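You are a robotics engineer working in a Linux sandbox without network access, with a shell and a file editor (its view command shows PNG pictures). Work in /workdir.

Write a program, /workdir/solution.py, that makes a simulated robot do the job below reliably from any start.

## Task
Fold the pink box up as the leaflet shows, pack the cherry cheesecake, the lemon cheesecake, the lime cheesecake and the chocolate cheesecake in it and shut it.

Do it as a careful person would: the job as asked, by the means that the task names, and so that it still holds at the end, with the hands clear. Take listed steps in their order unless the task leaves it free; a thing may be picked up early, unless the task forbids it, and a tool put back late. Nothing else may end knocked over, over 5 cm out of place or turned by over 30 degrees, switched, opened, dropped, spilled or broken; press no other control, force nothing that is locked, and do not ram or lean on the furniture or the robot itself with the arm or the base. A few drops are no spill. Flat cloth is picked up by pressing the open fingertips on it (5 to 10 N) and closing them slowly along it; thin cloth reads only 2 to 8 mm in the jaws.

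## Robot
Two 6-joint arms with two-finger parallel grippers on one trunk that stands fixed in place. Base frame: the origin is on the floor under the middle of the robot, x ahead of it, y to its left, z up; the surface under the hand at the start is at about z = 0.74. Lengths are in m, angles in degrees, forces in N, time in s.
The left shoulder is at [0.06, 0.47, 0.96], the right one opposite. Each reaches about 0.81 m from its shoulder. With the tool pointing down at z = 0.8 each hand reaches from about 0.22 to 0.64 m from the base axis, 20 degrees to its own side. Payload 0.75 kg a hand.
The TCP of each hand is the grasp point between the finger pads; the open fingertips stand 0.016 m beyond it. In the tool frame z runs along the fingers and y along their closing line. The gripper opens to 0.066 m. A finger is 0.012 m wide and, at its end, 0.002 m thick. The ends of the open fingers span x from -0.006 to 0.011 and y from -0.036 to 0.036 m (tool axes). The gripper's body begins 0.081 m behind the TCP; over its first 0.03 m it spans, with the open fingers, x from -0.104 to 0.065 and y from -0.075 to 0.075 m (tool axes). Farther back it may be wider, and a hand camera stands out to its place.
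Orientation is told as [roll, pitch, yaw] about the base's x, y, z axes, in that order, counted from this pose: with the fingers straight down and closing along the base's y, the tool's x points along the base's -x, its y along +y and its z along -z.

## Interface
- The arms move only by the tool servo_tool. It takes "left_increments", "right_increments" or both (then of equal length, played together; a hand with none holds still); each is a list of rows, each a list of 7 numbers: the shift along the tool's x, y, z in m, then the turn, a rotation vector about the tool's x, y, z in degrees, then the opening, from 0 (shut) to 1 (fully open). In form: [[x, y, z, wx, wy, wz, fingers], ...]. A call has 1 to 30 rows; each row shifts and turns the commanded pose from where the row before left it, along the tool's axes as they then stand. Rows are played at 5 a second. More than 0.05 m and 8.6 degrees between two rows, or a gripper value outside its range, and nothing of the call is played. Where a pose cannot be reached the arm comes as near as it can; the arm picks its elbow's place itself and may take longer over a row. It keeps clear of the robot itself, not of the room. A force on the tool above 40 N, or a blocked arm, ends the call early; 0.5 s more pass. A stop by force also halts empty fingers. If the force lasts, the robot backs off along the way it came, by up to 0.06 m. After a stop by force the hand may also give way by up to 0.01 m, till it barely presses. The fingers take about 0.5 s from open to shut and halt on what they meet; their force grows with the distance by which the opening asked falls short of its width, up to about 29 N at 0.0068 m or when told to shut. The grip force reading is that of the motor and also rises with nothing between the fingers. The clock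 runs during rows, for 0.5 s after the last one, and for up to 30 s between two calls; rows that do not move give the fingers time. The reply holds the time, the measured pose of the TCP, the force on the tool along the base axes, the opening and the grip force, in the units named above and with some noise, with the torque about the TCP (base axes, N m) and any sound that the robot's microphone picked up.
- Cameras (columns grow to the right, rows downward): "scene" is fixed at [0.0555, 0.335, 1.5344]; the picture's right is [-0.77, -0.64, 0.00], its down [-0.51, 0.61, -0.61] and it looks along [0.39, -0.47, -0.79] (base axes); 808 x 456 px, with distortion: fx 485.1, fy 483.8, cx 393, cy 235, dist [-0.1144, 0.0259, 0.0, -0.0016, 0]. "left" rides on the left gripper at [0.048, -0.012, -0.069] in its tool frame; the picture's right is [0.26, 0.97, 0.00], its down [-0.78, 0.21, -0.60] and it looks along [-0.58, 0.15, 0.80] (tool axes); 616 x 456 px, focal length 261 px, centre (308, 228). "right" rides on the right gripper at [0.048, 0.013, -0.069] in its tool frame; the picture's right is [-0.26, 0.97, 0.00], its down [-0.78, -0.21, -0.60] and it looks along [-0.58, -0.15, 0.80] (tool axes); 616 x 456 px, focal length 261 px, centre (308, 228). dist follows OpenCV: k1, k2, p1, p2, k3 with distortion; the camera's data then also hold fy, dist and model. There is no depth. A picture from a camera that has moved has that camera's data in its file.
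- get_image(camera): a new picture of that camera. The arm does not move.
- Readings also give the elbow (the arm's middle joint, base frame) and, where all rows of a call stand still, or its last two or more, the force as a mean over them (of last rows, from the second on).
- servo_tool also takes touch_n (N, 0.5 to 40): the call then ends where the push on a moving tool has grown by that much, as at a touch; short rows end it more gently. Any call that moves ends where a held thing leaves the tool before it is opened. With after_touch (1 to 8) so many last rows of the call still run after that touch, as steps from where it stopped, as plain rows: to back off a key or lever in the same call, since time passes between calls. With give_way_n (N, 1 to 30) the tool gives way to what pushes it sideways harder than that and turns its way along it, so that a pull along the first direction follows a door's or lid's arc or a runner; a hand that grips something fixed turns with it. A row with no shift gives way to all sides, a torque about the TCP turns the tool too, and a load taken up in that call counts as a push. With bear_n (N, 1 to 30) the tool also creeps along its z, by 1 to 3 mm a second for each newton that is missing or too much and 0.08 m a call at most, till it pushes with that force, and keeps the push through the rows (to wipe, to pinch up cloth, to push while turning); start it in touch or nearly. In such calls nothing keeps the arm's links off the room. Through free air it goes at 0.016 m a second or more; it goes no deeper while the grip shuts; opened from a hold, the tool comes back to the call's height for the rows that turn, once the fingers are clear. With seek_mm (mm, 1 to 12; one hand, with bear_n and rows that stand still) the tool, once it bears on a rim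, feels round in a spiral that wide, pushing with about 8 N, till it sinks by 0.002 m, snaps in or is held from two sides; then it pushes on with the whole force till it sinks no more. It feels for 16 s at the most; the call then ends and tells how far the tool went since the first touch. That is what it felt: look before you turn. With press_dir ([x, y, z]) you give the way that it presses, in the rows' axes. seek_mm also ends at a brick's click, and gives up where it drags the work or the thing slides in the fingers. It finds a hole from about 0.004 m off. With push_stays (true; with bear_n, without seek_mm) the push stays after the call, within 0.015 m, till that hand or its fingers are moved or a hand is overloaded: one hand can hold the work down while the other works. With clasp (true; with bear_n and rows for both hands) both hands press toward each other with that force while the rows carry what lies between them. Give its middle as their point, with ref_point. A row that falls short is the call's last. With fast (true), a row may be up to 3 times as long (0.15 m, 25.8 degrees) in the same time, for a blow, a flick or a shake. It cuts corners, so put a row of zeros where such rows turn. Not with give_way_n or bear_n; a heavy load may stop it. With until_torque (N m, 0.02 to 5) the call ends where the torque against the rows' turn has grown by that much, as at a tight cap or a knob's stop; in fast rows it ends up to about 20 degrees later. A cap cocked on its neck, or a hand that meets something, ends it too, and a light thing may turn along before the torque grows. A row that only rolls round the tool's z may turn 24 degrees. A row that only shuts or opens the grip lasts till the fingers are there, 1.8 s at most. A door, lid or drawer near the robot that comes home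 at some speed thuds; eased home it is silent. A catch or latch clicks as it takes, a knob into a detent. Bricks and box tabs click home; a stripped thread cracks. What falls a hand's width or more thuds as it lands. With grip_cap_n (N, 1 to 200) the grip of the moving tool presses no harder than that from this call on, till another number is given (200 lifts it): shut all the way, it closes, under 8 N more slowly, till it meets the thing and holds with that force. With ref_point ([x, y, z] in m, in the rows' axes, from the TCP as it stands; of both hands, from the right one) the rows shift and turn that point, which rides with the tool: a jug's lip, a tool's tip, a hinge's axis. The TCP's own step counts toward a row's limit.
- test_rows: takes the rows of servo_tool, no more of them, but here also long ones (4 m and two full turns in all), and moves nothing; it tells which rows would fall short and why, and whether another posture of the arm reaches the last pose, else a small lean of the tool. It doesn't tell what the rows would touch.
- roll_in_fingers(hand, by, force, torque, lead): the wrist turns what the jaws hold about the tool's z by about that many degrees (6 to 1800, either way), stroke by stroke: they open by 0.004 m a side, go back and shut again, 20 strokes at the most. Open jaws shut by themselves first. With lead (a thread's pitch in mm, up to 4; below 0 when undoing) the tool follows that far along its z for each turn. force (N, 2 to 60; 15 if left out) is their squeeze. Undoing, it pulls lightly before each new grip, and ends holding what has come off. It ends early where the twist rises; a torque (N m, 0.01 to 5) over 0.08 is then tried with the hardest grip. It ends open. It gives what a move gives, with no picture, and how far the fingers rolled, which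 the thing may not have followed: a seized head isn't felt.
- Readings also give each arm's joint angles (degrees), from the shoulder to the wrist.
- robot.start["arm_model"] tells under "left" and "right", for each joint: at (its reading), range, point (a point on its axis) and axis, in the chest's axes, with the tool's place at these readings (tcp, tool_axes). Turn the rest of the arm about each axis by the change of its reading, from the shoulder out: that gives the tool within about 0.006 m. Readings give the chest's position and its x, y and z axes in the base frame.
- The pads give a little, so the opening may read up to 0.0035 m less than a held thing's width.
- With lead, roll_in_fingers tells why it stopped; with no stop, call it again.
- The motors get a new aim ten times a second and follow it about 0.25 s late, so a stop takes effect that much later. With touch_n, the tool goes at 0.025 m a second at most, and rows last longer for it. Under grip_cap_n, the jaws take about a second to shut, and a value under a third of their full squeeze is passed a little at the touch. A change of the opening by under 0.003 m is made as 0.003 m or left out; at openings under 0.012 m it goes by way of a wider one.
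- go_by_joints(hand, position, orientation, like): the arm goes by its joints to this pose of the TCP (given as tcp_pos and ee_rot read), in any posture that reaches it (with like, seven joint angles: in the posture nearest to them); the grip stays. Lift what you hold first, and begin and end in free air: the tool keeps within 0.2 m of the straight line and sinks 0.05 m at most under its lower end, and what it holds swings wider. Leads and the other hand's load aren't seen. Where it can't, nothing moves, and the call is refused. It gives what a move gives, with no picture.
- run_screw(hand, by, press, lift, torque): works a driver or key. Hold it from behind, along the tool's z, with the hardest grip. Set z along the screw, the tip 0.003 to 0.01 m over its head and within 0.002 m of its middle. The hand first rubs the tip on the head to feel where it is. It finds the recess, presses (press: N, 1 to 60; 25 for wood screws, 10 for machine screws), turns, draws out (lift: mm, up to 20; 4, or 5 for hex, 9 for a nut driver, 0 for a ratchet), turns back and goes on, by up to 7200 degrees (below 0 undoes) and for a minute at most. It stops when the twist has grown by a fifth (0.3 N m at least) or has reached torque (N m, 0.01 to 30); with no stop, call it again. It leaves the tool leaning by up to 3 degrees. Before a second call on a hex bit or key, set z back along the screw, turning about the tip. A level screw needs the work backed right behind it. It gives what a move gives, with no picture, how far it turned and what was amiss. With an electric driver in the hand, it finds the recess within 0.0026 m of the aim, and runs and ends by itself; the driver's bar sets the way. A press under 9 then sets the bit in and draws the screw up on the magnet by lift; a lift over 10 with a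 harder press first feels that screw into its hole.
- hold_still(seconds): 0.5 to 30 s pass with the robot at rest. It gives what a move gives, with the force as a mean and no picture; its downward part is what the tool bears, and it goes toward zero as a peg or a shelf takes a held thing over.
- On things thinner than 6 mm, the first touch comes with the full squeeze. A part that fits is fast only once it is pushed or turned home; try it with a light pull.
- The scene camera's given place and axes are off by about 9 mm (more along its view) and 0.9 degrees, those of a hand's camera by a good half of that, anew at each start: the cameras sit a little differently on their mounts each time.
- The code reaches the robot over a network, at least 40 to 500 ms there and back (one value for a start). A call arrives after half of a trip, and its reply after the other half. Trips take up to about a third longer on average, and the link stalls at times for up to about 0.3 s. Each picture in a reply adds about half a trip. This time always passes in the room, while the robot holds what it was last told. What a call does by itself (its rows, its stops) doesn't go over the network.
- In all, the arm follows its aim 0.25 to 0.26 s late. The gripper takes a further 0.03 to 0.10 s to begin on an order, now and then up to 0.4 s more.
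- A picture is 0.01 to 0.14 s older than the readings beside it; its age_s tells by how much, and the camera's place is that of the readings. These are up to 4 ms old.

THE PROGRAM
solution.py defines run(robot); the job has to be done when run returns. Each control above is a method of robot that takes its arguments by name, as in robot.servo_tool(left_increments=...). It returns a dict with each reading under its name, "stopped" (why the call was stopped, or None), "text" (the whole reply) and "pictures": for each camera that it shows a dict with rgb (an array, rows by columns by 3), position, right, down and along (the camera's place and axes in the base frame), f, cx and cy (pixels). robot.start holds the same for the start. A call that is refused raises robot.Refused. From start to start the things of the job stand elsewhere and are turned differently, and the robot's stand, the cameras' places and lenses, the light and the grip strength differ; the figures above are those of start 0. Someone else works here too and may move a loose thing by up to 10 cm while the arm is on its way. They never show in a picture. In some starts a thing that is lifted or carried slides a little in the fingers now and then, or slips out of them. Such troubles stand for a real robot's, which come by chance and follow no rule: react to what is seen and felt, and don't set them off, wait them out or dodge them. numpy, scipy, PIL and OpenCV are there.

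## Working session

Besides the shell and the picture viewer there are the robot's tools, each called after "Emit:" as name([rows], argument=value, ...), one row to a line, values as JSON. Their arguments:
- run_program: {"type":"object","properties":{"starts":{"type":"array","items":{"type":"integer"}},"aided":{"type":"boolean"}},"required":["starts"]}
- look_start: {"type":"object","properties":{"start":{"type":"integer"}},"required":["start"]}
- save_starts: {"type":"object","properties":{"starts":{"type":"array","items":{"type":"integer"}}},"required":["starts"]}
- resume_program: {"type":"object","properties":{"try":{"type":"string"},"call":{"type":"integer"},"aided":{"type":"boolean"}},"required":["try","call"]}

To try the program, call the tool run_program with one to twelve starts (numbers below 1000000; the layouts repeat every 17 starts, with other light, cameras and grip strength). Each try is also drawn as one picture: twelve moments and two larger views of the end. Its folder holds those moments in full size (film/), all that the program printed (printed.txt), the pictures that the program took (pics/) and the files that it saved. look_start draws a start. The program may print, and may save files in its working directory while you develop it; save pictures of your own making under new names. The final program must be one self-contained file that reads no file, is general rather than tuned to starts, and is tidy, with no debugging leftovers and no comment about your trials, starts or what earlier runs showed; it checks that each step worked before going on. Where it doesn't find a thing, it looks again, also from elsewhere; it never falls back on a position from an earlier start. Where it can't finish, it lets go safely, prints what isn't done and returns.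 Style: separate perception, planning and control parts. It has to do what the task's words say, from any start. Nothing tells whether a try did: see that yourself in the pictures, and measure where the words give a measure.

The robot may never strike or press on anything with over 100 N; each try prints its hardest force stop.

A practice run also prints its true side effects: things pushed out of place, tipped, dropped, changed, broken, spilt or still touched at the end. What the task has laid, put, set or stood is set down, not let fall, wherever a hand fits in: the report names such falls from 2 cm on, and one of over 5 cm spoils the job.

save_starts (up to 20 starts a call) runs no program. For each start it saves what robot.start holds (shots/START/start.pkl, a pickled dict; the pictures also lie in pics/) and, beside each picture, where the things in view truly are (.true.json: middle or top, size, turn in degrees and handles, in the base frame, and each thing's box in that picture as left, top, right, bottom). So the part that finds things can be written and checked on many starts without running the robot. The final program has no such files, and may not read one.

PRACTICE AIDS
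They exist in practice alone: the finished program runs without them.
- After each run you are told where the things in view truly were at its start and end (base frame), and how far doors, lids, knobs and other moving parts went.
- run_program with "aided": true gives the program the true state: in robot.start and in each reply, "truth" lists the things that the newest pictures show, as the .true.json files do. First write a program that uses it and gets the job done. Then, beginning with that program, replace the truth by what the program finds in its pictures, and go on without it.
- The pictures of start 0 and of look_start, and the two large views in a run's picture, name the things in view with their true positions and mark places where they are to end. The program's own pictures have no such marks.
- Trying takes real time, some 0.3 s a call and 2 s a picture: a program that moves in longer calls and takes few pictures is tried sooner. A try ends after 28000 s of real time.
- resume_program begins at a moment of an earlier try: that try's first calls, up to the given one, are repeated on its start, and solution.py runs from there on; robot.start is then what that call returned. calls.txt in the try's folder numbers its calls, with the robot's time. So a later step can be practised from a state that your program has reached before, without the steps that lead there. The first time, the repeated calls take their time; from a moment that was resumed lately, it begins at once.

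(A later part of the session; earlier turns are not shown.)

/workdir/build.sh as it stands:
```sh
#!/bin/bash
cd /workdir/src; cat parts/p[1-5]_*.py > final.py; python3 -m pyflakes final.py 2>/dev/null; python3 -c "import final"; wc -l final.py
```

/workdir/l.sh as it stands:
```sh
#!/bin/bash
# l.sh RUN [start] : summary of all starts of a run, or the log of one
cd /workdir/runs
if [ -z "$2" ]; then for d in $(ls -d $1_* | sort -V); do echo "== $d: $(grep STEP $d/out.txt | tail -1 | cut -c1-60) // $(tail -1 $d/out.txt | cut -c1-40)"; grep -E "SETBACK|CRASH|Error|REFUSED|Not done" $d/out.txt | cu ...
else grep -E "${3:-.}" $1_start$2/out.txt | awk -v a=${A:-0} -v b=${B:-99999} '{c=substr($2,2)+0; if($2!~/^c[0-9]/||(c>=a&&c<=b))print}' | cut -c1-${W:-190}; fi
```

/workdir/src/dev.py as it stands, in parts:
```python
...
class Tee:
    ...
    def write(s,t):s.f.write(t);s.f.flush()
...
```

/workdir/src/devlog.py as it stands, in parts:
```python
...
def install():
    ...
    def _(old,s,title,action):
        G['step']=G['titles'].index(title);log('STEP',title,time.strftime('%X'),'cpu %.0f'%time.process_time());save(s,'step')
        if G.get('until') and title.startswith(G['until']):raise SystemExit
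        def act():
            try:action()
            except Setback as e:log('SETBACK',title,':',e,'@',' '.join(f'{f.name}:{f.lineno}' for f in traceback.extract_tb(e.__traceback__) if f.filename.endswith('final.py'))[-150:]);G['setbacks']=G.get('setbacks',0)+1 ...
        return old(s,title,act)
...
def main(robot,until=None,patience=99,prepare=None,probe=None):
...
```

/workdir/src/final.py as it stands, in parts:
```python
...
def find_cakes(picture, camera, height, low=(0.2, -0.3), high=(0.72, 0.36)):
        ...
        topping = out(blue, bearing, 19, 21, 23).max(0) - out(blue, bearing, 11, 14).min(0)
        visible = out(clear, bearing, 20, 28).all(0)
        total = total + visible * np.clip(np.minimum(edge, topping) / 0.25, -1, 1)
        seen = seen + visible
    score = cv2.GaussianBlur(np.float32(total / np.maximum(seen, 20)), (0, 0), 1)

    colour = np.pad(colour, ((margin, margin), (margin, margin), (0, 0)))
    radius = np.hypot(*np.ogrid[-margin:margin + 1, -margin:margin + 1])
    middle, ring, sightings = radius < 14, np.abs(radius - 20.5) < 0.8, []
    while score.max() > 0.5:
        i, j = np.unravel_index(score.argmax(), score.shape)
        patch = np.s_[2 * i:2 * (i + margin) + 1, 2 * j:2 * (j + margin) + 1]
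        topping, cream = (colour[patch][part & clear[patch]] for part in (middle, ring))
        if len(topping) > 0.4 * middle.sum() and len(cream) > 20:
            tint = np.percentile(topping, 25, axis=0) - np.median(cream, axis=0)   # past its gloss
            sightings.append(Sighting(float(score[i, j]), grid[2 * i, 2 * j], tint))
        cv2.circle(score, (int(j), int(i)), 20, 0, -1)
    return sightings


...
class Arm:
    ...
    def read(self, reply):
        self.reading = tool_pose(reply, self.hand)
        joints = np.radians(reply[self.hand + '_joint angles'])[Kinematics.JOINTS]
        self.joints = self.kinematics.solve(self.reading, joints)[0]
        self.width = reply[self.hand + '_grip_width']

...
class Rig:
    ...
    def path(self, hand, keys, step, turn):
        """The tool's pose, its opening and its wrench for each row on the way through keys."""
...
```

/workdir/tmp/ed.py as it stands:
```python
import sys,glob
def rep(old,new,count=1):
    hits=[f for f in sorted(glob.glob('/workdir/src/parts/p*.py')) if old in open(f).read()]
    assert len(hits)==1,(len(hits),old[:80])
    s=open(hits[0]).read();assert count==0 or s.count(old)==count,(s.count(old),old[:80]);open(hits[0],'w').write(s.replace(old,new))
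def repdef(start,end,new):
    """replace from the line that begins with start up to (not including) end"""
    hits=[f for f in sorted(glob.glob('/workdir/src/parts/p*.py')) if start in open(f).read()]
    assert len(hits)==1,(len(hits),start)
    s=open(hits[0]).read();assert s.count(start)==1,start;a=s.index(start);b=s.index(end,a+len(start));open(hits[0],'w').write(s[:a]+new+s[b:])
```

```bash
cd /workdir/tmp; cat > e71.py <<'EOF'
from ed import *
rep('radius < 14, np.abs','radius < 15, np.abs')
rep('''            tint = np.percentile(topping, 25, axis=0) - np.median(cream, axis=0)   # past its gloss
''','''            tints = topping - np.median(cream, axis=0)
            paleness = tints[:, 2] - tints[:, :2].max(1)                 # high where it is glossy
            tint = np.median(tints[paleness <= np.percentile(paleness, 20)], axis=0)
''')
EOF
python3 e71.py; cd ..; ./build.sh; cd tmp; sed -i 's/^def raw.*/raise SystemExit/' tints.py; python3 - <<'EOF'
s=open('tints.py').read();open('tints.py','w').write(s[:s.index('raise SystemExit')])
EOF
timeout 400 python3 tints.py; python3 glare2.py | tail -16; grep -n "def find_cakes" -A42 ../src/final.py
```

```text
2706 final.py
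572
0 []
rt111 9 g1.0 4/4 min0.82 b+ | g1.4 4/4 min0.82 b+ | g1.5 4/4 min0.67 b+ | g1.7 3/3 min0.69 b+
rt111 376 g1.0 4/4 min0.81 b+ | g1.5 4/4 min0.81 b+ | g1.7 4/4 min0.68 b+ | g1.8 3/3 min0.68 b+
rt114 9 g1.0 4/4 min0.89 b+ | g1.1 4/4 min0.77 b+ | g1.2 4/4 min0.59 b+ | g1.4 2/2 min0.50 b+
rt114 377 g1.0 4/4 min0.83 b+ | g1.1 4/4 min0.72 b+ | g1.2 4/4 min0.53 b+ | g1.3 1/1 min0.88 b+
art35 9 g1.0 4/4 min0.89 b+ | g1.3 4/4 min0.89 b+ | g1.4 4/4 min0.81 b+ | g1.5 4/4 min0.65 b+
art35 446 g1.0 4/4 min0.88 b+ | g1.3 4/4 min0.88 b+ | g1.5 4/4 min0.78 b+ | g1.6 4/4 min0.61 b+
art36 9 g1.0 4/4 min0.75 b+ | g1.3 4/4 min0.69 b+ | g1.4 4/4 min0.54 b+ | g1.6 3/3 min0.77 b+
art36 11 g1.0 4/4 min0.74 b+ | g1.4 4/4 min0.62 b+ | g1.6 2/2 min0.57 b+ | g1.8 1/1 min0.70 b+
art38 9 g1.0 4/4 min0.87 b+ | g1.5 4/4 min0.88 b+ | g1.7 4/4 min0.84 b+ | g1.9 4/4 min0.69 b+
art38 416 g1.0 4/4 min0.89 b+ | g1.4 4/4 min0.89 b+ | g1.5 4/4 min0.82 b+ | g1.7 4/4 min0.66 b+
art41 9 g1.0 3/3 min0.86 b+ | g1.2 4/4 min0.53 b+ | g1.3 3/3 min0.84 b+ | g1.4 3/3 min0.77 b+
art41 11 g1.0 2/2 min0.70 b+ | g1.2 2/2 min0.64 b+ | g1.4 2/2 min0.50 b+ | g1.5 1/1 min0.72 b-
art42 9 g1.0 4/4 min0.86 b+ | g1.3 4/4 min0.87 b+ | g1.5 4/4 min0.77 b+ | g1.6 4/4 min0.59 b+
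art42 405 g1.0 4/4 min0.78 b+ | g1.3 4/4 min0.77 b+ | g1.5 4/4 min0.72 b+ | g1.6 4/4 min0.59 b+
art44 9 g1.0 4/4 min0.67 b+ | g1.2 4/4 min0.55 b+ | g1.4 3/3 min0.69 b+ | g1.5 3/3 min0.54 b+
art44 11 g1.0 4/4 min0.71 b+ | g1.2 4/4 min0.65 b+ | g1.4 3/3 min0.51 b+ | g1.5 1/1 min0.68 b+
966:def find_cakes(picture, camera, height, low=(0.2, -0.3), high=(0.72, 0.36)):
967-    """The rings of cream at a height, the clearest first, with their toppings' colour against it."""
968-    grid, colour, clear = plan_view(picture, camera, height, low, high, MM)
969-    rows, columns = clear.shape
970-    margin, bearings = 32, np.arange(24) * 15
971-    green = np.pad(cv2.GaussianBlur(colour[..., 1], (0, 0), 0.8), margin)
972-    blue = np.pad(cv2.GaussianBlur(colour[..., 2], (0, 0), 1.3), margin)
973-    clear = np.pad(clear, margin)
974-
975-    def out(image, bearing, *radii):
976-        corners = [(margin + round(r * cosd(bearing)), margin + round(r * sind(bearing)))
977-                   for r in radii]
978-        return np.array([image[i:i + rows:2, j:j + columns:2] for i, j in corners])
979-
980-    total = seen = 0
981-    for bearing in bearings:
982-        edge = out(green, bearing, 19, 21, 23).max(0) - out(green, bearing, 25, 27, 29).min(0)
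983-        topping = out(blue, bearing, 19, 21, 23).max(0) - out(blue, bearing, 11, 14).min(0)
984-        visible = out(clear, bearing, 20, 28).all(0)
985-        total = total + visible * np.clip(np.minimum(edge, topping) / 0.25, -1, 1)
986-        seen = seen + visible
987-    score = cv2.GaussianBlur(np.float32(total / np.maximum(seen, 20)), (0, 0), 1)
988-
989-    colour = np.pad(colour, ((margin, margin), (margin, margin), (0, 0)))
990-    radius = np.hypot(*np.ogrid[-margin:margin + 1, -margin:margin + 1])
991-    middle, ring, sightings = radius < 15, np.abs(radius - 20.5) < 0.8, []
992-    while score.max() > 0.5:
993-        i, j = np.unravel_index(score.argmax(), score.shape)
994-        patch = np.s_[2 * i:2 * (i + margin) + 1, 2 * j:2 * (j + margin) + 1]
995-        topping, cream = (colour[patch][part & clear[patch]] for part in (middle, ring))
996-        if len(topping) > 0.4 * middle.sum() and len(cream) > 20:
997-            tints = topping - np.median(cream, axis=0)
998-            paleness = tints[:, 2] - tints[:, :2].max(1)                 # high where it is glossy
999-            tint = np.median(tints[paleness <= np.percentile(paleness, 20)], axis=0)
1000-            sightings.append(Sighting(float(score[i, j]), grid[2 * i, 2 * j], tint))
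1001-        cv2.circle(score, (int(j), int(i)), 20, 0, -1)
1002-    return sightings
1003-
1004-
1005-def flavour_of(tint):
1006-    """Which cake has a topping of this log colour against its cream."""
1007-    known = {'cherry': (-0.3, -1.15), 'lemon': (-0.1, -0.2), 'lime': (-0.5, -0.27),
1008-             'chocolate': (-1.15, -1.4)}
```

```bash
cd /workdir; cat > solution.py <<'EOF'
import sys;sys.path.insert(0,'/workdir/src')
import devlog
def run(robot):
    devlog.main(robot,patience=14)
EOF
sed -n 90,140p src/devlog.py; python3 tmp/lint.py | grep -v "top$\|unused local"
```

```text
        try:old(s,*a)
        finally:log('  cakes',' '.join(k[:3]+ints(v*1e3) for k,v in s.world.cakes.items()),'board',None if s.world.board is None else ints(s.world.board*[1e3,1e3,57.3]),'| T',cakes())
    def save(s,tag):
        r=s.rig.robot;s.rig.robot=None
        try:pickle.dump((s,G['step'],G['calls'],G['t']),open(f'job_c{G["calls"]:04d}_t{G["t"]:.1f}_{tag}.pkl','wb'))
        finally:s.rig.robot=r
    @wrap(Job,'persist')
    def _(old,s,title,action):
        G['step']=G['titles'].index(title);log('STEP',title,time.strftime('%X'),'cpu %.0f'%time.process_time());save(s,'step')
        if G.get('until') and title.startswith(G['until']):raise SystemExit
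        def act():
            try:action()
            except Setback as e:log('SETBACK',title,':',e,'@',' '.join(f'{f.name}:{f.lineno}' for f in traceback.extract_tb(e.__traceback__) if f.filename.endswith('final.py'))[-150:]);G['setbacks']=G.get('setbacks',0)+1;raise
        return old(s,title,act)
    @wrap(Job,'recover')
    def _(old,s):
        save(s,'recover')
        if G.get('setbacks',0)>G.get('patience',99):raise SystemExit
        try:old(s)
        except Setback as e:log('SETBACK in recover:',e,'@',' '.join(f'{f.name}:{f.lineno}' for f in traceback.extract_tb(e.__traceback__) if f.filename.endswith('final.py'))[-150:]);G['setbacks']=G.get('setbacks',0)+1;raise
def upgrade(job):
    job.__dict__.setdefault("confirmed",False);job.__dict__.setdefault("seated",False)
    w=job.world
    if not hasattr(w,'packed'):w.packed={};w.held=None;job.spots=list(SPOTS);job.tried=Counter();job.taken_from=None
def main(robot,until=None,patience=99,prepare=None,probe=None):
    G['probe']=probe
    G['f']=open('out.txt','w');G['until']=until;G['patience']=patience;install();F.print=lambda *a:log('PRINT',*a)
    st=robot.start;first=0;rec=False
    try:
        if st['t']>0:
            log('start t',st['t'],st['left_tcp_pos'],st['right_tcp_pos'])
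            near=lambda f:abs(float(f.split('_t')[-1].split('_')[0])-st['t'])
            for f in sorted((f for f in sorted(glob.glob('/workdir/runs/*_'+os.getcwd().split('_')[-1]+'/job_*.pkl'))[::-1] if near(f)<5),key=near):
                job,first,G['calls'],G['t']=pickle.load(open(f,'rb'));rec='recover' in f
                if all(norm(job.rig.arms[h].reading[:3,3]-st[h+'_tcp_pos'])<0.003 for h in HANDS):break
            else:raise RuntimeError('no pickle')
            [a.__dict__.setdefault(k,False) for a in job.rig.arms.values() for k in('adrift','holding')];log('resumed',f);upgrade(job);job.rig.robot=robot
        else:job=Job(robot)
        steps=job.steps();G['titles']=[t for t,_ in steps];G['step']=first
        Job.steps=(lambda old:lambda s:old(s)[first:])(Job.steps)
        for h,k in list(job.pins.items()):
            if h=='right':job.pins[h]=BASE_PINS['right'][0]
        if prepare:prepare(job)
        if rec:job.recover()
        job.run()
    except SystemExit:log('EXIT')
    except Exception:log('CRASH',traceback.format_exc())
    log('END',time.strftime('%X'),'cpu %.0f'%time.process_time())
once []
attrs ['Refused', 'choice', 'default_rng', 'equations', 'needs', 'parent', 'simplices', 'uniform', 'wish']
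```

Emit:
run_program(starts=[200,128,205,217,220,233,206,243], aided=true)

```text
start 200: the program ran to its end; ended at 1154 s after 456 calls; force stops 0; side effects: none; picture: runs/071_start200/film.png
truly, at the start (base frame, m): pink box middle [0.401, -0.135, 0.741], turned 169.0 degrees; cherry cheesecake middle [0.565, 0.162, 0.762], turned 85.0 degrees; pink box inside top [0.401, -0.137, 0.743], turned 169.0 degrees; lemon cheesecake middle [0.485, 0.169, 0.762], turned 135.0 degrees; lime cheesecake middle [0.406, 0.177, 0.762], turned -175.0 degrees; chocolate cheesecake middle [0.326, 0.184, 0.762], turned -125.0 degrees; cake board middle [0.445, 0.173, 0.745], turned 85.0 degrees; pink box right side middle [0.297, -0.114, 0.741], turned to -0.0 degrees (shut 90.0, open 0.0); pink box right front ear middle [0.317, -0.011, 0.741], turned to -0.0 degrees (shut 90.0, open 0.0); pink box right back ear middle [0.277, -0.216, 0.741], turned to 0.0 degrees (shut 90.0, open 0.0); pink box inner wall middle [0.432, 0.021, 0.741], turned to 0.0 degrees (shut 90.0, open 0.0); pink box front wall middle [0.421, -0.033, 0.741], turned to -0.0 degrees (shut 90.0, open 0.0); pink box wall top middle [0.427, -0.006, 0.741], turned to -0.0 degrees (shut 90.0, open 0.0); pink box back wall middle [0.381, -0.237, 0.741], turned to -0.0 degrees (shut 90.0, open 0.0); pink box right lid wing middle [0.267, -0.318, 0.741], turned to 0.0 degrees (shut 90.0, open 0.0); pink box left side middle [0.505, -0.155, 0.741], turned to -0.0 degrees (shut 90.0, open 0.0)
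truly, at the end (base frame, m): cake board middle [0.445, 0.173, 0.745], turned 85.0 degrees; pink box wall top middle [0.322, -0.016, 0.791], turned to 87.4 degrees (shut 90.0, open 0.0); pink box front wall middle [0.322, -0.013, 0.766], turned to 89.5 degrees (shut 90.0, open 0.0); pink box inner wall middle [0.323, -0.019, 0.767], turned to 93.1 degrees (shut 90.0, open 0.0); pink box lid flap middle [0.323, -0.024, 0.771], turned to 85.9 degrees (shut 90.0, open 0.0); pink box back wall middle [0.329, -0.172, 0.766], turned to 87.4 degrees (shut 90.0, open 0.0); pink box lid middle [0.326, -0.099, 0.791], turned to 92.4 degrees (shut 90.0, open 0.0); pink box left side middle [0.407, -0.088, 0.766], turned to 89.5 degrees (shut 90.0, open 0.0); box leaflet middle [0.677, -0.237, 0.873], turned -96.0 degrees; pink box right lid wing middle [0.25, -0.099, 0.772], turned to 92.3 degrees (shut 90.0, open 0.0); pink box right side middle [0.244, -0.095, 0.766], turned to 89.5 degrees (shut 90.0, open 0.0); cheesecloth middle [0.697, 0.195, 0.761], its own corners [[0.671, 0.182, 0.742], [0.653, 0.29, 0.765], [0.717, 0.218, 0.806], [0.768, 0.074, 0.741]], 23% lying open
truly, parts that move: pink box right side turns from 90 (shut) to 0 (open) degrees: -0 at the start, -0 to 137.8 on the way, 89.5 at the end; pink box right front ear turns from 90 (shut) to 0 (open) degrees: -0 at the start, -6.8 to 150.9 on the way, 89.6 at the end; pink box right back ear turns from 90 (shut) to 0 (open) degrees: 0 at the start, -6.7 to 154 on the way, 89.4 at the end; pink box inner wall turns from 90 (shut) to 0 (open) degrees: 0 at the start, 0 to 136.4 on the way, 93.1 at the end; pink box front wall turns from 90 (shut) to 0 (open) degrees: -0 at the start, -1.3 to 90.6 on the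 way, 89.5 at the end; pink box wall top turns from 90 (shut) to 0 (open) degrees: -0 at the start, -0.3 to 87.4 on the way, 87.4 at the end; pink box back wall turns from 90 (shut) to 0 (open) degrees: -0 at the start, -2.3 to 90.5 on the way, 87.4 at the end; pink box right lid wing turns from 90 (shut) to 0 (open) degrees: 0 at the start, 0 to 155 on the way, 92.3 at the end

start 128: the program ran to its end; ended at 1271 s after 495 calls; force stops 0; side effects: none; picture: runs/071_start128/film.png
truly, at the start (base frame, m): pink box middle [0.382, -0.115, 0.741], turned 165.0 degrees; cherry cheesecake middle [0.353, 0.173, 0.762], turned -108.0 degrees; pink box inside top [0.381, -0.117, 0.743], turned 165.0 degrees; lemon cheesecake middle [0.429, 0.148, 0.762], turned -58.0 degrees; lime cheesecake middle [0.505, 0.123, 0.762], turned -8.0 degrees; chocolate cheesecake middle [0.581, 0.098, 0.762], turned 42.0 degrees; pink box right side middle [0.279, -0.088, 0.741], turned to -0.0 degrees (shut 90.0, open 0.0); pink box back wall middle [0.356, -0.216, 0.741], turned to -0.0 degrees (shut 90.0, open 0.0); pink box right back ear middle [0.253, -0.188, 0.741], turned to 0.0 degrees (shut 90.0, open 0.0); pink box right front ear middle [0.306, 0.013, 0.741], turned to -0.0 degrees (shut 90.0, open 0.0); pink box inner wall middle [0.422, 0.039, 0.741], turned to 0.0 degrees (shut 90.0, open 0.0); cake board middle [0.467, 0.136, 0.745], turned -108.0 degrees; pink box wall top middle [0.415, 0.012, 0.741], turned to -0.0 degrees (shut 90.0, open 0.0); pink box front wall middle [0.408, -0.015, 0.741], turned to -0.0 degrees (shut 90.0, open 0.0); pink box left side middle [0.485, -0.142, 0.741], turned to -0.0 degrees (shut 90.0, open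 0.0); pink box left back ear middle [0.458, -0.242, 0.741], turned to 0.0 degrees (shut 90.0, open 0.0)
truly, at the end (base frame, m): pink box middle [0.32, -0.096, 0.741], turned -177.0 degrees; cake board middle [0.467, 0.136, 0.745], turned -108.0 degrees; pink box wall top middle [0.316, -0.02, 0.791], turned to 87.2 degrees (shut 90.0, open 0.0); pink box front wall middle [0.316, -0.017, 0.766], turned to 89.5 degrees (shut 90.0, open 0.0); pink box inner wall middle [0.316, -0.024, 0.767], turned to 93.3 degrees (shut 90.0, open 0.0); pink box lid flap middle [0.316, -0.028, 0.772], turned to 86.2 degrees (shut 90.0, open 0.0); pink box back wall middle [0.325, -0.176, 0.766], turned to 87.4 degrees (shut 90.0, open 0.0); pink box lid middle [0.321, -0.103, 0.791], turned to 92.0 degrees (shut 90.0, open 0.0); pink box left side middle [0.402, -0.091, 0.766], turned to 89.2 degrees (shut 90.0, open 0.0); pink box right lid wing middle [0.244, -0.105, 0.772], turned to 91.8 degrees (shut 90.0, open 0.0); pink box right side middle [0.239, -0.101, 0.766], turned to 89.2 degrees (shut 90.0, open 0.0); box leaflet middle [0.74, -0.263, 0.873], turned -98.0 degrees; cheesecloth middle [0.747, 0.195, 0.761], its own corners [[0.721, 0.182, 0.742], [0.703, 0.29, 0.765], [0.767, 0.218, 0.806], [0.818, 0.074, 0.741]], 23% lying open
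truly, parts that move: pink box right side turns from 90 (shut) to 0 (open) degrees: -0 at the start, -0 to 138.3 on the way, 89.2 at the end; pink box back wall turns from 90 (shut) to 0 (open) degrees: -0 at the start, -2.4 to 90.5 on the way, 87.4 at the end; pink box right back ear turns from 90 (shut) to 0 (open) degrees: 0 at the start, -7.7 to 153.4 on the way, 89.4 at the end; pink box right front ear turns from 90 (shut) to 0 (open) degrees: -0 at the start, -7.7 to 150.6 on the way, 89.6 at the end; pink box inner wall turns from 90 (shut) to 0 (open) degrees: 0 at the start, 0 to 134.5 on the way, 93.3 at the end; pink box wall top turns from 90 (shut) to 0 (open) degrees: -0 at the start, -0.4 to 87.3 on the way, 87.2 at the end; pink box front wall turns from 90 (shut) to 0 (open) degrees: -0 at the start, -2 to 90.6 on the way, 89.5 at the end; pink box left side turns from 90 (shut) to 0 (open) degrees: -0 at the start, -0 to 140 on the way, 89.2 at the end

start 205: the program ran to its end; ended at 1319 s after 479 calls; force stops 0; side effects: none; picture: runs/071_start205/film.png
truly, at the start (base frame, m): pink box middle [0.435, -0.234, 0.741], turned 168.0 degrees; cherry cheesecake middle [0.36, 0.088, 0.762], turned -92.0 degrees; pink box inside top [0.435, -0.235, 0.743], turned 168.0 degrees; lemon cheesecake middle [0.44, 0.085, 0.762], turned -42.0 degrees; lime cheesecake middle [0.52, 0.082, 0.762], turned 8.0 degrees; chocolate cheesecake middle [0.6, 0.08, 0.762], turned 58.0 degrees; pink box right side middle [0.331, -0.212, 0.741], turned to -0.0 degrees (shut 90.0, open 0.0); pink box right front ear middle [0.353, -0.109, 0.741], turned to -0.0 degrees (shut 90.0, open 0.0); pink box front wall middle [0.456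, -0.132, 0.741], turned to -0.0 degrees (shut 90.0, open 0.0); pink box wall top middle [0.462, -0.105, 0.741], turned to -0.0 degrees (shut 90.0, open 0.0); pink box inner wall middle [0.468, -0.078, 0.741], turned to 0.0 degrees (shut 90.0, open 0.0); pink box right back ear middle [0.31, -0.313, 0.741], turned to 0.0 degrees (shut 90.0, open 0.0); pink box back wall middle [0.414, -0.335, 0.741], turned to -0.0 degrees (shut 90.0, open 0.0); pink box left side middle [0.539, -0.255, 0.741], turned to -0.0 degrees (shut 90.0, open 0.0); pink box left front ear middle [0.56, -0.153, 0.741], turned to -0.0 degrees (shut 90.0, open 0.0); cake board middle [0.48, 0.084, 0.745], turned -92.0 degrees
truly, at the end (base frame, m): pink box middle [0.329, -0.097, 0.741], turned -176.0 degrees; cake board middle [0.48, 0.084, 0.745], turned -92.0 degrees; pink box wall top middle [0.324, -0.021, 0.791], turned to 86.7 degrees (shut 90.0, open 0.0); pink box front wall middle [0.324, -0.017, 0.766], turned to 89.5 degrees (shut 90.0, open 0.0); pink box lid flap middle [0.325, -0.028, 0.773], turned to 86.5 degrees (shut 90.0, open 0.0); pink box inner wall middle [0.325, -0.024, 0.767], turned to 93.8 degrees (shut 90.0, open 0.0); pink box back wall middle [0.334, -0.177, 0.766], turned to 87.4 degrees (shut 90.0, open 0.0); pink box lid middle [0.33, -0.104, 0.792], turned to 91.8 degrees (shut 90.0, open 0.0); pink box left side middle [0.411, -0.091, 0.766], turned to 89.1 degrees (shut 90.0, open 0.0); pink box right lid wing middle [0.253, -0.105, 0.773], turned to 92.7 degrees (shut 90.0, open 0.0); pink box right side middle [0.247, -0.102, 0.766], turned to 89.1 degrees (shut 90.0, open 0.0); box leaflet middle [0.757, -0.297, 0.873], turned -96.0 degrees; cheesecloth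 middle [0.747, 0.146, 0.761], its own corners [[0.721, 0.132, 0.742], [0.703, 0.241, 0.765], [0.766, 0.169, 0.806], [0.818, 0.024, 0.741]], 23% lying open
truly, parts that move: pink box right side turns from 90 (shut) to 0 (open) degrees: -0 at the start, -0 to 135.5 on the way, 89.1 at the end; pink box right front ear turns from 90 (shut) to 0 (open) degrees: -0 at the start, -2.3 to 150.5 on the way, 89.6 at the end; pink box front wall turns from 90 (shut) to 0 (open) degrees: -0 at the start, -1.4 to 90.6 on the way, 89.5 at the end; pink box wall top turns from 90 (shut) to 0 (open) degrees: -0 at the start, -0.4 to 87.3 on the way, 86.7 at the end; pink box inner wall turns from 90 (shut) to 0 (open) degrees: 0 at the start, 0 to 131.7 on the way, 93.8 at the end; pink box right back ear turns from 90 (shut) to 0 (open) degrees: 0 at the start, -2.3 to 153.9 on the way, 89.4 at the end; pink box back wall turns from 90 (shut) to 0 (open) degrees: -0 at the start, -2.3 to 90.5 on the way, 87.4 at the end; pink box left side turns from 90 (shut) to 0 (open) degrees: -0 at the start, -0 to 136.7 on the way, 89.1 at the end

start 217: the program ran to its end; ended at 1132 s after 461 calls; force stops 0; side effects: none; picture: runs/071_start217/film.png
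truly, at the start (base frame, m): pink box middle [0.401, -0.135, 0.741], turned 169.0 degrees; cherry cheesecake middle [0.565, 0.162, 0.762], turned 85.0 degrees; pink box inside top [0.401, -0.137, 0.743], turned 169.0 degrees; lemon cheesecake middle [0.485, 0.169, 0.762], turned 135.0 degrees; lime cheesecake middle [0.406, 0.177, 0.762], turned -175.0 degrees; chocolate cheesecake middle [0.326, 0.184, 0.762], turned -125.0 degrees; pink box right side middle [0.297, -0.114, 0.741], turned to -0.0 degrees (shut 90.0, open 0.0); pink box right front ear middle [0.317, -0.011, 0.741], turned to -0.0 degrees (shut 90.0, open 0.0); cake board middle [0.445, 0.173, 0.745], turned 85.0 degrees; pink box right back ear middle [0.277, -0.216, 0.741], turned to 0.0 degrees (shut 90.0, open 0.0); pink box front wall middle [0.421, -0.033, 0.741], turned to -0.0 degrees (shut 90.0, open 0.0); pink box wall top middle [0.427, -0.006, 0.741], turned to -0.0 degrees (shut 90.0, open 0.0); pink box inner wall middle [0.432, 0.021, 0.741], turned to 0.0 degrees (shut 90.0, open 0.0); pink box back wall middle [0.381, -0.237, 0.741], turned to -0.0 degrees (shut 90.0, open 0.0); pink box right lid wing middle [0.267, -0.318, 0.741], turned to 0.0 degrees (shut 90.0, open 0.0); pink box left side middle [0.505, -0.155, 0.741], turned to -0.0 degrees (shut 90.0, open 0.0)
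truly, at the end (base frame, m): pink box middle [0.326, -0.093, 0.741], turned -177.0 degrees; cake board middle [0.445, 0.173, 0.745], turned 85.0 degrees; pink box wall top middle [0.323, -0.018, 0.791], turned to 86.6 degrees (shut 90.0, open 0.0); pink box front wall middle [0.323, -0.014, 0.766], turned to 89.5 degrees (shut 90.0, open 0.0); pink box inner wall middle [0.323, -0.021, 0.767], turned to 93.9 degrees (shut 90.0, open 0.0); pink box lid flap middle [0.323, -0.025, 0.772], turned to 86.3 degrees (shut 90.0, open 0.0); pink box back wall middle [0.33, -0.174, 0.766], turned to 87.4 degrees (shut 90.0, open 0.0); pink box lid middle [0.327, -0.101, 0.791], turned to 92.0 degrees (shut 90.0, open 0.0); pink box left side middle [0.408, -0.09, 0.766], turned to 89.2 degrees (shut 90.0, open 0.0); box leaflet middle [0.677, -0.237, 0.873], turned -96.0 degrees; pink box right lid wing middle [0.25, -0.101, 0.773], turned to 92.0 degrees (shut 90.0, open 0.0); pink box right side middle [0.245, -0.097, 0.766], turned to 89.2 degrees (shut 90.0, open 0.0); cheesecloth middle [0.697, 0.195, 0.761], its own corners [[0.671, 0.182, 0.742], [0.653, 0.29, 0.765], [0.717, 0.218, 0.806], [0.768, 0.074, 0.741]], 23% lying open
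truly, parts that move: pink box right side turns from 90 (shut) to 0 (open) degrees: -0 at the start, -0 to 137.3 on the way, 89.2 at the end; pink box right front ear turns from 90 (shut) to 0 (open) degrees: -0 at the start, -5.7 to 150.4 on the way, 89.6 at the end; pink box right back ear turns from 90 (shut) to 0 (open) degrees: 0 at the start, -5.7 to 153.7 on the way, 89.4 at the end; pink box front wall turns from 90 (shut) to 0 (open) degrees: -0 at the start, -0.9 to 90.5 on the way, 89.5 at the end; pink box wall top turns from 90 (shut) to 0 (open) degrees: -0 at the start, -0.3 to 86.6 on the way, 86.6 at the end; pink box inner wall turns from 90 (shut) to 0 (open) degrees: 0 at the start, 0 to 127.1 on the way, 93.9 at the end; pink box back wall turns from 90 (shut) to 0 (open) degrees: -0 at the start, -2.5 to 90.5 on the way, 87.4 at the end; pink box right lid wing turns from 90 (shut) to 0 (open) degrees: 0 at the start, 0 to 155.5 on the way, 92 at the end

start 220: the program ran to its end; ended at 1352 s after 508 calls; force stops 0; side effects: none; picture: runs/071_start220/film.png
truly, at the start (base frame, m): pink box middle [0.397, -0.144, 0.741], turned -174.0 degrees; cherry cheesecake middle [0.29, 0.126, 0.762], turned -87.0 degrees; pink box inside top [0.397, -0.146, 0.743], turned -174.0 degrees; lemon cheesecake middle [0.37, 0.13, 0.762], turned -37.0 degrees; lime cheesecake middle [0.449, 0.134, 0.762], turned 13.0 degrees; chocolate cheesecake middle [0.529, 0.137, 0.762], turned 63.0 degrees; pink box front wall middle [0.386, -0.041, 0.741], turned to -0.0 degrees (shut 90.0, open 0.0); pink box left side middle [0.503, -0.133, 0.741], turned to -0.0 degrees (shut 90.0, open 0.0); pink box wall top middle [0.383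, -0.014, 0.741], turned to -0.0 degrees (shut 90.0, open 0.0); pink box right side middle [0.292, -0.156, 0.741], turned to -0.0 degrees (shut 90.0, open 0.0); pink box back wall middle [0.408, -0.248, 0.741], turned to -0.0 degrees (shut 90.0, open 0.0); pink box left front ear middle [0.491, -0.029, 0.741], turned to -0.0 degrees (shut 90.0, open 0.0); pink box inner wall middle [0.38, 0.014, 0.741], turned to 0.0 degrees (shut 90.0, open 0.0); pink box right front ear middle [0.281, -0.051, 0.741], turned to -0.0 degrees (shut 90.0, open 0.0); pink box left back ear middle [0.514, -0.236, 0.741], turned to 0.0 degrees (shut 90.0, open 0.0); pink box right back ear middle [0.303, -0.258, 0.741], turned to 0.0 degrees (shut 90.0, open 0.0)
truly, at the end (base frame, m): cake board middle [0.41, 0.132, 0.745], turned -87.0 degrees; pink box wall top middle [0.324, -0.019, 0.791], turned to 86.3 degrees (shut 90.0, open 0.0); pink box front wall middle [0.324, -0.016, 0.766], turned to 89.5 degrees (shut 90.0, open 0.0); pink box lid flap middle [0.324, -0.027, 0.773], turned to 86.5 degrees (shut 90.0, open 0.0); pink box inner wall middle [0.324, -0.022, 0.767], turned to 94.2 degrees (shut 90.0, open 0.0); pink box left back ear middle [0.388, -0.167, 0.766], turned to 89.4 degrees (shut 90.0, open 0.0); pink box back wall middle [0.334, -0.175, 0.766], turned to 87.4 degrees (shut 90.0, open 0.0); pink box lid middle [0.329, -0.102, 0.792], turned to 91.7 degrees (shut 90.0, open 0.0); pink box left side middle [0.411, -0.089, 0.766], turned to 89.1 degrees (shut 90.0, open 0.0); pink box right side middle [0.247, -0.101, 0.766], turned to 89.1 degrees (shut 90.0, open 0.0); box leaflet middle [0.694, -0.194, 0.873], turned -105.0 degrees; cheesecloth middle [0.697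, 0.195, 0.761], its own corners [[0.671, 0.182, 0.742], [0.653, 0.29, 0.765], [0.716, 0.219, 0.806], [0.768, 0.074, 0.741]], 23% lying open
truly, parts that move: pink box front wall turns from 90 (shut) to 0 (open) degrees: -0 at the start, -1.2 to 90.6 on the way, 89.5 at the end; pink box left side turns from 90 (shut) to 0 (open) degrees: -0 at the start, -0 to 133.4 on the way, 89.1 at the end; pink box wall top turns from 90 (shut) to 0 (open) degrees: -0 at the start, -0.3 to 86.4 on the way, 86.3 at the end; pink box right side turns from 90 (shut) to 0 (open) degrees: -0 at the start, -0 to 137.3 on the way, 89.1 at the end; pink box back wall turns from 90 (shut) to 0 (open) degrees: -0 at the start, -2 to 90.5 on the way, 87.4 at the end; pink box left front ear turns from 90 (shut) to 0 (open) degrees: -0 at the start, -1.7 to 145 on the way, 89.6 at the end; pink box inner wall turns from 90 (shut) to 0 (open) degrees: 0 at the start, 0 to 136 on the way, 94.2 at the end; pink box right front ear turns from 90 (shut) to 0 (open) degrees: -0 at the start, -5.8 to 150.4 on the way, 89.6 at the end

start 233: the program ran to its end; ended at 1294 s after 501 calls; force stops 0; side effects: none; picture: runs/071_start233/film.png
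truly, at the start (base frame, m): pink box middle [0.522, -0.201, 0.741], turned 168.0 degrees; cherry cheesecake middle [0.381, 0.144, 0.762], turned -97.0 degrees; pink box inside top [0.522, -0.203, 0.743], turned 168.0 degrees; lemon cheesecake middle [0.46, 0.134, 0.762], turned -47.0 degrees; lime cheesecake middle [0.54, 0.125, 0.762], turned 3.0 degrees; chocolate cheesecake middle [0.619, 0.116, 0.762], turned 53.0 degrees; pink box right side middle [0.418, -0.18, 0.741], turned to -0.0 degrees (shut 90.0, open 0.0); pink box right back ear middle [0.397, -0.281, 0.741], turned to 0.0 degrees (shut 90.0, open 0.0); pink box right front ear middle [0.439, -0.077, 0.741], turned to -0.0 degrees (shut 90.0, open 0.0); pink box back wall middle [0.501, -0.303, 0.741], turned to -0.0 degrees (shut 90.0, open 0.0); pink box front wall middle [0.543, -0.099, 0.741], turned to -0.0 degrees (shut 90.0, open 0.0); pink box right lid wing middle [0.387, -0.383, 0.741], turned to 0.0 degrees (shut 90.0, open 0.0); pink box wall top middle [0.548, -0.072, 0.741], turned to -0.0 degrees (shut 90.0, open 0.0); pink box inner wall middle [0.554, -0.045, 0.741], turned to 0.0 degrees (shut 90.0, open 0.0); pink box lid middle [0.481, -0.399, 0.741], turned to 0.0 degrees (shut 90.0, open 0.0); pink box left side middle [0.626, -0.222, 0.741], turned to -0.0 degrees (shut 90.0, open 0.0)
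truly, at the end (base frame, m): cake board middle [0.5, 0.13, 0.745], turned -97.0 degrees; pink box wall top middle [0.317, -0.022, 0.791], turned to 89.2 degrees (shut 90.0, open 0.0); pink box front wall middle [0.317, -0.018, 0.766], turned to 89.5 degrees (shut 90.0, open 0.0); pink box inner wall middle [0.318, -0.025, 0.766], turned to 91.3 degrees (shut 90.0, open 0.0); pink box lid flap middle [0.318, -0.029, 0.771], turned to 85.9 degrees (shut 90.0, open 0.0); pink box back wall middle [0.327, -0.178, 0.766], turned to 87.4 degrees (shut 90.0, open 0.0); pink box lid middle [0.322, -0.105, 0.791], turned to 92.4 degrees (shut 90.0, open 0.0); pink box left side middle [0.404, -0.093, 0.766], turned to 89.2 degrees (shut 90.0, open 0.0); pink box right side middle [0.24, -0.102, 0.766], turned to 89.2 degrees (shut 90.0, open 0.0)
truly, parts that move: pink box right side turns from 90 (shut) to 0 (open) degrees: -0 at the start, -0 to 136.2 on the way, 89.2 at the end; pink box right back ear turns from 90 (shut) to 0 (open) degrees: 0 at the start, -3.4 to 155.2 on the way, 89.4 at the end; pink box right front ear turns from 90 (shut) to 0 (open) degrees: -0 at the start, -3.4 to 150.8 on the way, 89.6 at the end; pink box back wall turns from 90 (shut) to 0 (open) degrees: -0 at the start, -2.2 to 90.5 on the way, 87.4 at the end; pink box front wall turns from 90 (shut) to 0 (open) degrees: -0 at the start, -1.8 to 90.6 on the way, 89.5 at the end; pink box right lid wing turns from 90 (shut) to 0 (open) degrees: 0 at the start, 0 to 157.2 on the way, 93.3 at the end; pink box wall top turns from 90 (shut) to 0 (open) degrees: -0 at the start, -0.3 to 96 on the way, 89.2 at the end; pink box inner wall turns from 90 (shut) to 0 (open) degrees: 0 at the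 start, -0.1 to 108.8 on the way, 91.3 at the end

start 206: the program ran to its end; ended at 1237 s after 481 calls; force stops 0; side effects: none; picture: runs/071_start206/film.png
truly, at the start (base frame, m): pink box middle [0.412, -0.209, 0.741], turned 155.0 degrees; cherry cheesecake middle [0.296, 0.044, 0.762], turned -84.0 degrees; pink box inside top [0.412, -0.21, 0.743], turned 155.0 degrees; lemon cheesecake middle [0.375, 0.053, 0.762], turned -34.0 degrees; lime cheesecake middle [0.455, 0.061, 0.762], turned 16.0 degrees; chocolate cheesecake middle [0.534, 0.069, 0.762], turned 66.0 degrees; pink box right side middle [0.316, -0.163, 0.741], turned to -0.0 degrees (shut 90.0, open 0.0); pink box back wall middle [0.368, -0.303, 0.741], turned to -0.0 degrees (shut 90.0, open 0.0); pink box right back ear middle [0.273, -0.257, 0.741], turned to 0.0 degrees (shut 90.0, open 0.0); pink box front wall middle [0.457, -0.115, 0.741], turned to -0.0 degrees (shut 90.0, open 0.0); pink box right front ear middle [0.361, -0.069, 0.741], turned to -0.0 degrees (shut 90.0, open 0.0); pink box wall top middle [0.469, -0.09, 0.741], turned to -0.0 degrees (shut 90.0, open 0.0); pink box left side middle [0.508, -0.254, 0.741], turned to -0.0 degrees (shut 90.0, open 0.0); pink box left back ear middle [0.464, -0.347, 0.741], turned to 0.0 degrees (shut 90.0, open 0.0); pink box inner wall middle [0.48, -0.065, 0.741], turned to 0.0 degrees (shut 90.0, open 0.0); pink box lid middle [0.326, -0.392, 0.741], turned to 0.0 degrees (shut 90.0, open 0.0)
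truly, at the end (base frame, m): cake board middle [0.415, 0.057, 0.745], turned -84.0 degrees; pink box wall top middle [0.304, -0.036, 0.791], turned to 86.6 degrees (shut 90.0, open 0.0); pink box front wall middle [0.304, -0.033, 0.766], turned to 89.5 degrees (shut 90.0, open 0.0); pink box inner wall middle [0.305, -0.039, 0.767], turned to 93.9 degrees (shut 90.0, open 0.0); pink box lid flap middle [0.305, -0.044, 0.772], turned to 86.2 degrees (shut 90.0, open 0.0); pink box back wall middle [0.311, -0.192, 0.766], turned to 87.4 degrees (shut 90.0, open 0.0); pink box lid middle [0.308, -0.119, 0.791], turned to 92.1 degrees (shut 90.0, open 0.0); pink box left side middle [0.389, -0.109, 0.766], turned to 89.2 degrees (shut 90.0, open 0.0); pink box right side middle [0.226, -0.115, 0.766], turned to 89.2 degrees (shut 90.0, open 0.0); cheesecloth middle [0.697, 0.095, 0.761], its own corners [[0.671, 0.082, 0.742], [0.653, 0.19, 0.765], [0.717, 0.118, 0.806], [0.768, -0.026, 0.741]], 23% lying open; box leaflet middle [0.775, -0.284, 0.873], turned -83.0 degrees
truly, parts that move: pink box right side turns from 90 (shut) to 0 (open) degrees: -0 at the start, -0 to 137.8 on the way, 89.2 at the end; pink box back wall turns from 90 (shut) to 0 (open) degrees: -0 at the start, -1.8 to 90.4 on the way, 87.4 at the end; pink box right back ear turns from 90 (shut) to 0 (open) degrees: 0 at the start, -6.7 to 154 on the way, 89.4 at the end; pink box front wall turns from 90 (shut) to 0 (open) degrees: -0 at the start, -0.7 to 90.5 on the way, 89.5 at the end; pink box right front ear turns from 90 (shut) to 0 (open) degrees: -0 at the start, -6.7 to 149.9 on the way, 89.6 at the end; pink box wall top turns from 90 (shut) to 0 (open) degrees: -0 at the start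, -0.3 to 86.7 on the way, 86.6 at the end; pink box left side turns from 90 (shut) to 0 (open) degrees: -0 at the start, -0 to 134.1 on the way, 89.2 at the end; pink box left back ear turns from 90 (shut) to 0 (open) degrees: 0 at the start, -0.3 to 153.7 on the way, 89.4 at the end

start 243: the program ran to its end; ended at 1247 s after 518 calls; force stops 0; side effects: none; picture: runs/071_start243/film.png
truly, at the start (base frame, m): pink box middle [0.499, -0.268, 0.742], turned -176.0 degrees; cherry cheesecake middle [0.295, 0.059, 0.762], turned -99.0 degrees; pink box inside top [0.5, -0.27, 0.743], turned -176.0 degrees; lemon cheesecake middle [0.374, 0.046, 0.762], turned -49.0 degrees; lime cheesecake middle [0.453, 0.034, 0.762], turned 1.0 degrees; chocolate cheesecake middle [0.532, 0.021, 0.762], turned 51.0 degrees; cake board middle [0.413, 0.04, 0.745], turned -99.0 degrees; pink box right back ear middle [0.402, -0.379, 0.741], turned to 0.0 degrees (shut 90.0, open 0.0); pink box back wall middle [0.507, -0.372, 0.742], turned to 0.0 degrees (shut 90.0, open 0.0); pink box right side middle [0.394, -0.276, 0.742], turned to -0.0 degrees (shut 90.0, open 0.0); pink box right lid wing middle [0.419, -0.48, 0.742], turned to 0.0 degrees (shut 90.0, open 0.0); pink box lid middle [0.515, -0.47, 0.742], turned to -0.0 degrees (shut 90.0, open 0.0); pink box left back ear middle [0.613, -0.363, 0.741], turned to 0.0 degrees (shut 90.0, open 0.0); pink box left lid wing middle [0.61, -0.466, 0.742], turned to 0.0 degrees (shut 90.0, open 0.0); pink box inner wall middle [0.487, -0.109, 0.741], turned to 0.0 degrees (shut 90.0, open 0.0); pink box left side middle [0.605, -0.26, 0.742], turned to -0.0 degrees (shut 90.0, open 0.0)
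truly, at the end (base frame, m): cake board middle [0.414, 0.041, 0.745], turned -99.0 degrees; pink box wall top middle [0.31, -0.03, 0.791], turned to 86.5 degrees (shut 90.0, open 0.0); pink box front wall middle [0.309, -0.026, 0.766], turned to 89.5 degrees (shut 90.0, open 0.0); pink box lid flap middle [0.31, -0.038, 0.773], turned to 86.5 degrees (shut 90.0, open 0.0); pink box inner wall middle [0.31, -0.033, 0.767], turned to 94.0 degrees (shut 90.0, open 0.0); pink box back wall middle [0.319, -0.186, 0.766], turned to 87.4 degrees (shut 90.0, open 0.0); pink box lid middle [0.315, -0.113, 0.792], turned to 91.7 degrees (shut 90.0, open 0.0); pink box left side middle [0.396, -0.101, 0.766], turned to 89.1 degrees (shut 90.0, open 0.0); pink box right lid wing middle [0.238, -0.114, 0.773], turned to 92.4 degrees (shut 90.0, open 0.0); pink box right side middle [0.232, -0.111, 0.766], turned to 89.1 degrees (shut 90.0, open 0.0); box leaflet middle [0.742, -0.254, 0.873], turned -95.0 degrees; cheesecloth middle [0.697, 0.095, 0.761], its own corners [[0.671, 0.082, 0.742], [0.653, 0.19, 0.765], [0.717, 0.118, 0.806], [0.768, -0.026, 0.741]], 23% lying open
truly, parts that move: pink box right back ear turns from 90 (shut) to 0 (open) degrees: 0 at the start, -5.4 to 154.5 on the way, 89.4 at the end; pink box back wall turns from 90 (shut) to 0 (open) degrees: 0 at the start, -2.5 to 90.5 on the way, 87.4 at the end; pink box right side turns from 90 (shut) to 0 (open) degrees: -0 at the start, -0 to 137.2 on the way, 89.1 at the end; pink box right lid wing turns from 90 (shut) to 0 (open) degrees: 0 at the start, 0 to 154.9 on the way, 92.4 at the end; pink box lid turns from 90 (shut) to 0 (open) degrees: -0 at the start, -1.3 to 91.8 on the way, 91.7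 at the end; pink box left back ear turns from 90 (shut) to 0 (open) degrees: 0 at the start, -1.6 to 153.2 on the way, 89.4 at the end; pink box left lid wing turns from 90 (shut) to 0 (open) degrees: 0 at the start, 0 to 156.6 on the way, 93.5 at the end; pink box inner wall turns from 90 (shut) to 0 (open) degrees: 0 at the start, 0 to 133.5 on the way, 94 at the end
```

```bash
cd /workdir; ./build.sh; wc -l src/final.py; python3 tmp/lint.py; W=230 ./l.sh 071 | tail -80
```

```text
2706 final.py
2706 src/final.py
undefined bearing top
undefined height top
undefined point top
undefined tilt top
undefined heading top
undefined end top
undefined turn top
unused local local hand_gap
unused local away finger_edges
unused local block robot_parts
unused local elbow robot_parts
unused local frames silhouettes
unused local cover search
unused local now sweep
unused local need_slack station
unused local paths move
unused local step steps
unused local back go_to_view
unused local key drag
unused local pull drag
once []
attrs ['Refused', 'choice', 'default_rng', 'equations', 'needs', 'parent', 'simplices', 'uniform', 'wish']
== 071_start128: 1154 c453 STEP shut the box 15:51:18 cpu 112 // 1271 c495 END 15:54:38 cpu 121
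== 071_start200: 1032 c414 STEP shut the box 15:48:28 cpu 90 // 1154 c456 END 15:51:42 cpu 99
 980 c387 SETBACK pack the chocolate cheesecake : the cake is not where it was seen @ pack:2566 take_cake:2593 look_again:2583
== 071_start205: 1195 c439 STEP shut the box 15:51:57 cpu 96 // 1319 c479 END 15:55:34 cpu 104
1104 c395 SETBACK pack the lime cheesecake : the cake is not where it was seen @ pack:2566 take_cake:2593 look_again:2583
== 071_start206: 1120 c443 STEP shut the box 15:49:57 cpu 101 // 1237 c481 END 15:52:55 cpu 110
== 071_start217: 1021 c421 STEP shut the box 15:48:31 cpu 88 // 1132 c461 END 15:51:23 cpu 97
 974 c395 SETBACK pack the chocolate cheesecake : the cake is not where it was seen @ pack:2566 take_cake:2593 look_again:2583
== 071_start220: 1225 c467 STEP shut the box 15:52:16 cpu 112 // 1352 c508 END 15:55:54 cpu 121
== 071_start233: 1179 c463 STEP shut the box 15:52:18 cpu 101 // 1294 c501 END 15:55:38 cpu 109
== 071_start243: 1134 c476 STEP shut the box 15:51:49 cpu 121 // 1247 c518 END 15:55:11 cpu 130
```

```bash
cd /workdir; cp src/final.py solution.py; cp src/final.py tmp/final_072.py; cp -r src/parts tmp/parts_072; cmp solution.py src/final.py && echo same; python3 -c "import ast;ast.parse(open('solution.py').read())"; grep -n "^import\|^from" solution.py
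```

```text
same
9:import contextlib
10:import functools
11:import itertools
12:import re
13:from collections import Counter, namedtuple
14:from dataclasses import dataclass, replace
16:import cv2
17:import numpy as np
18:from scipy.spatial import ConvexHull
19:from scipy.spatial.transform import Rotation
```

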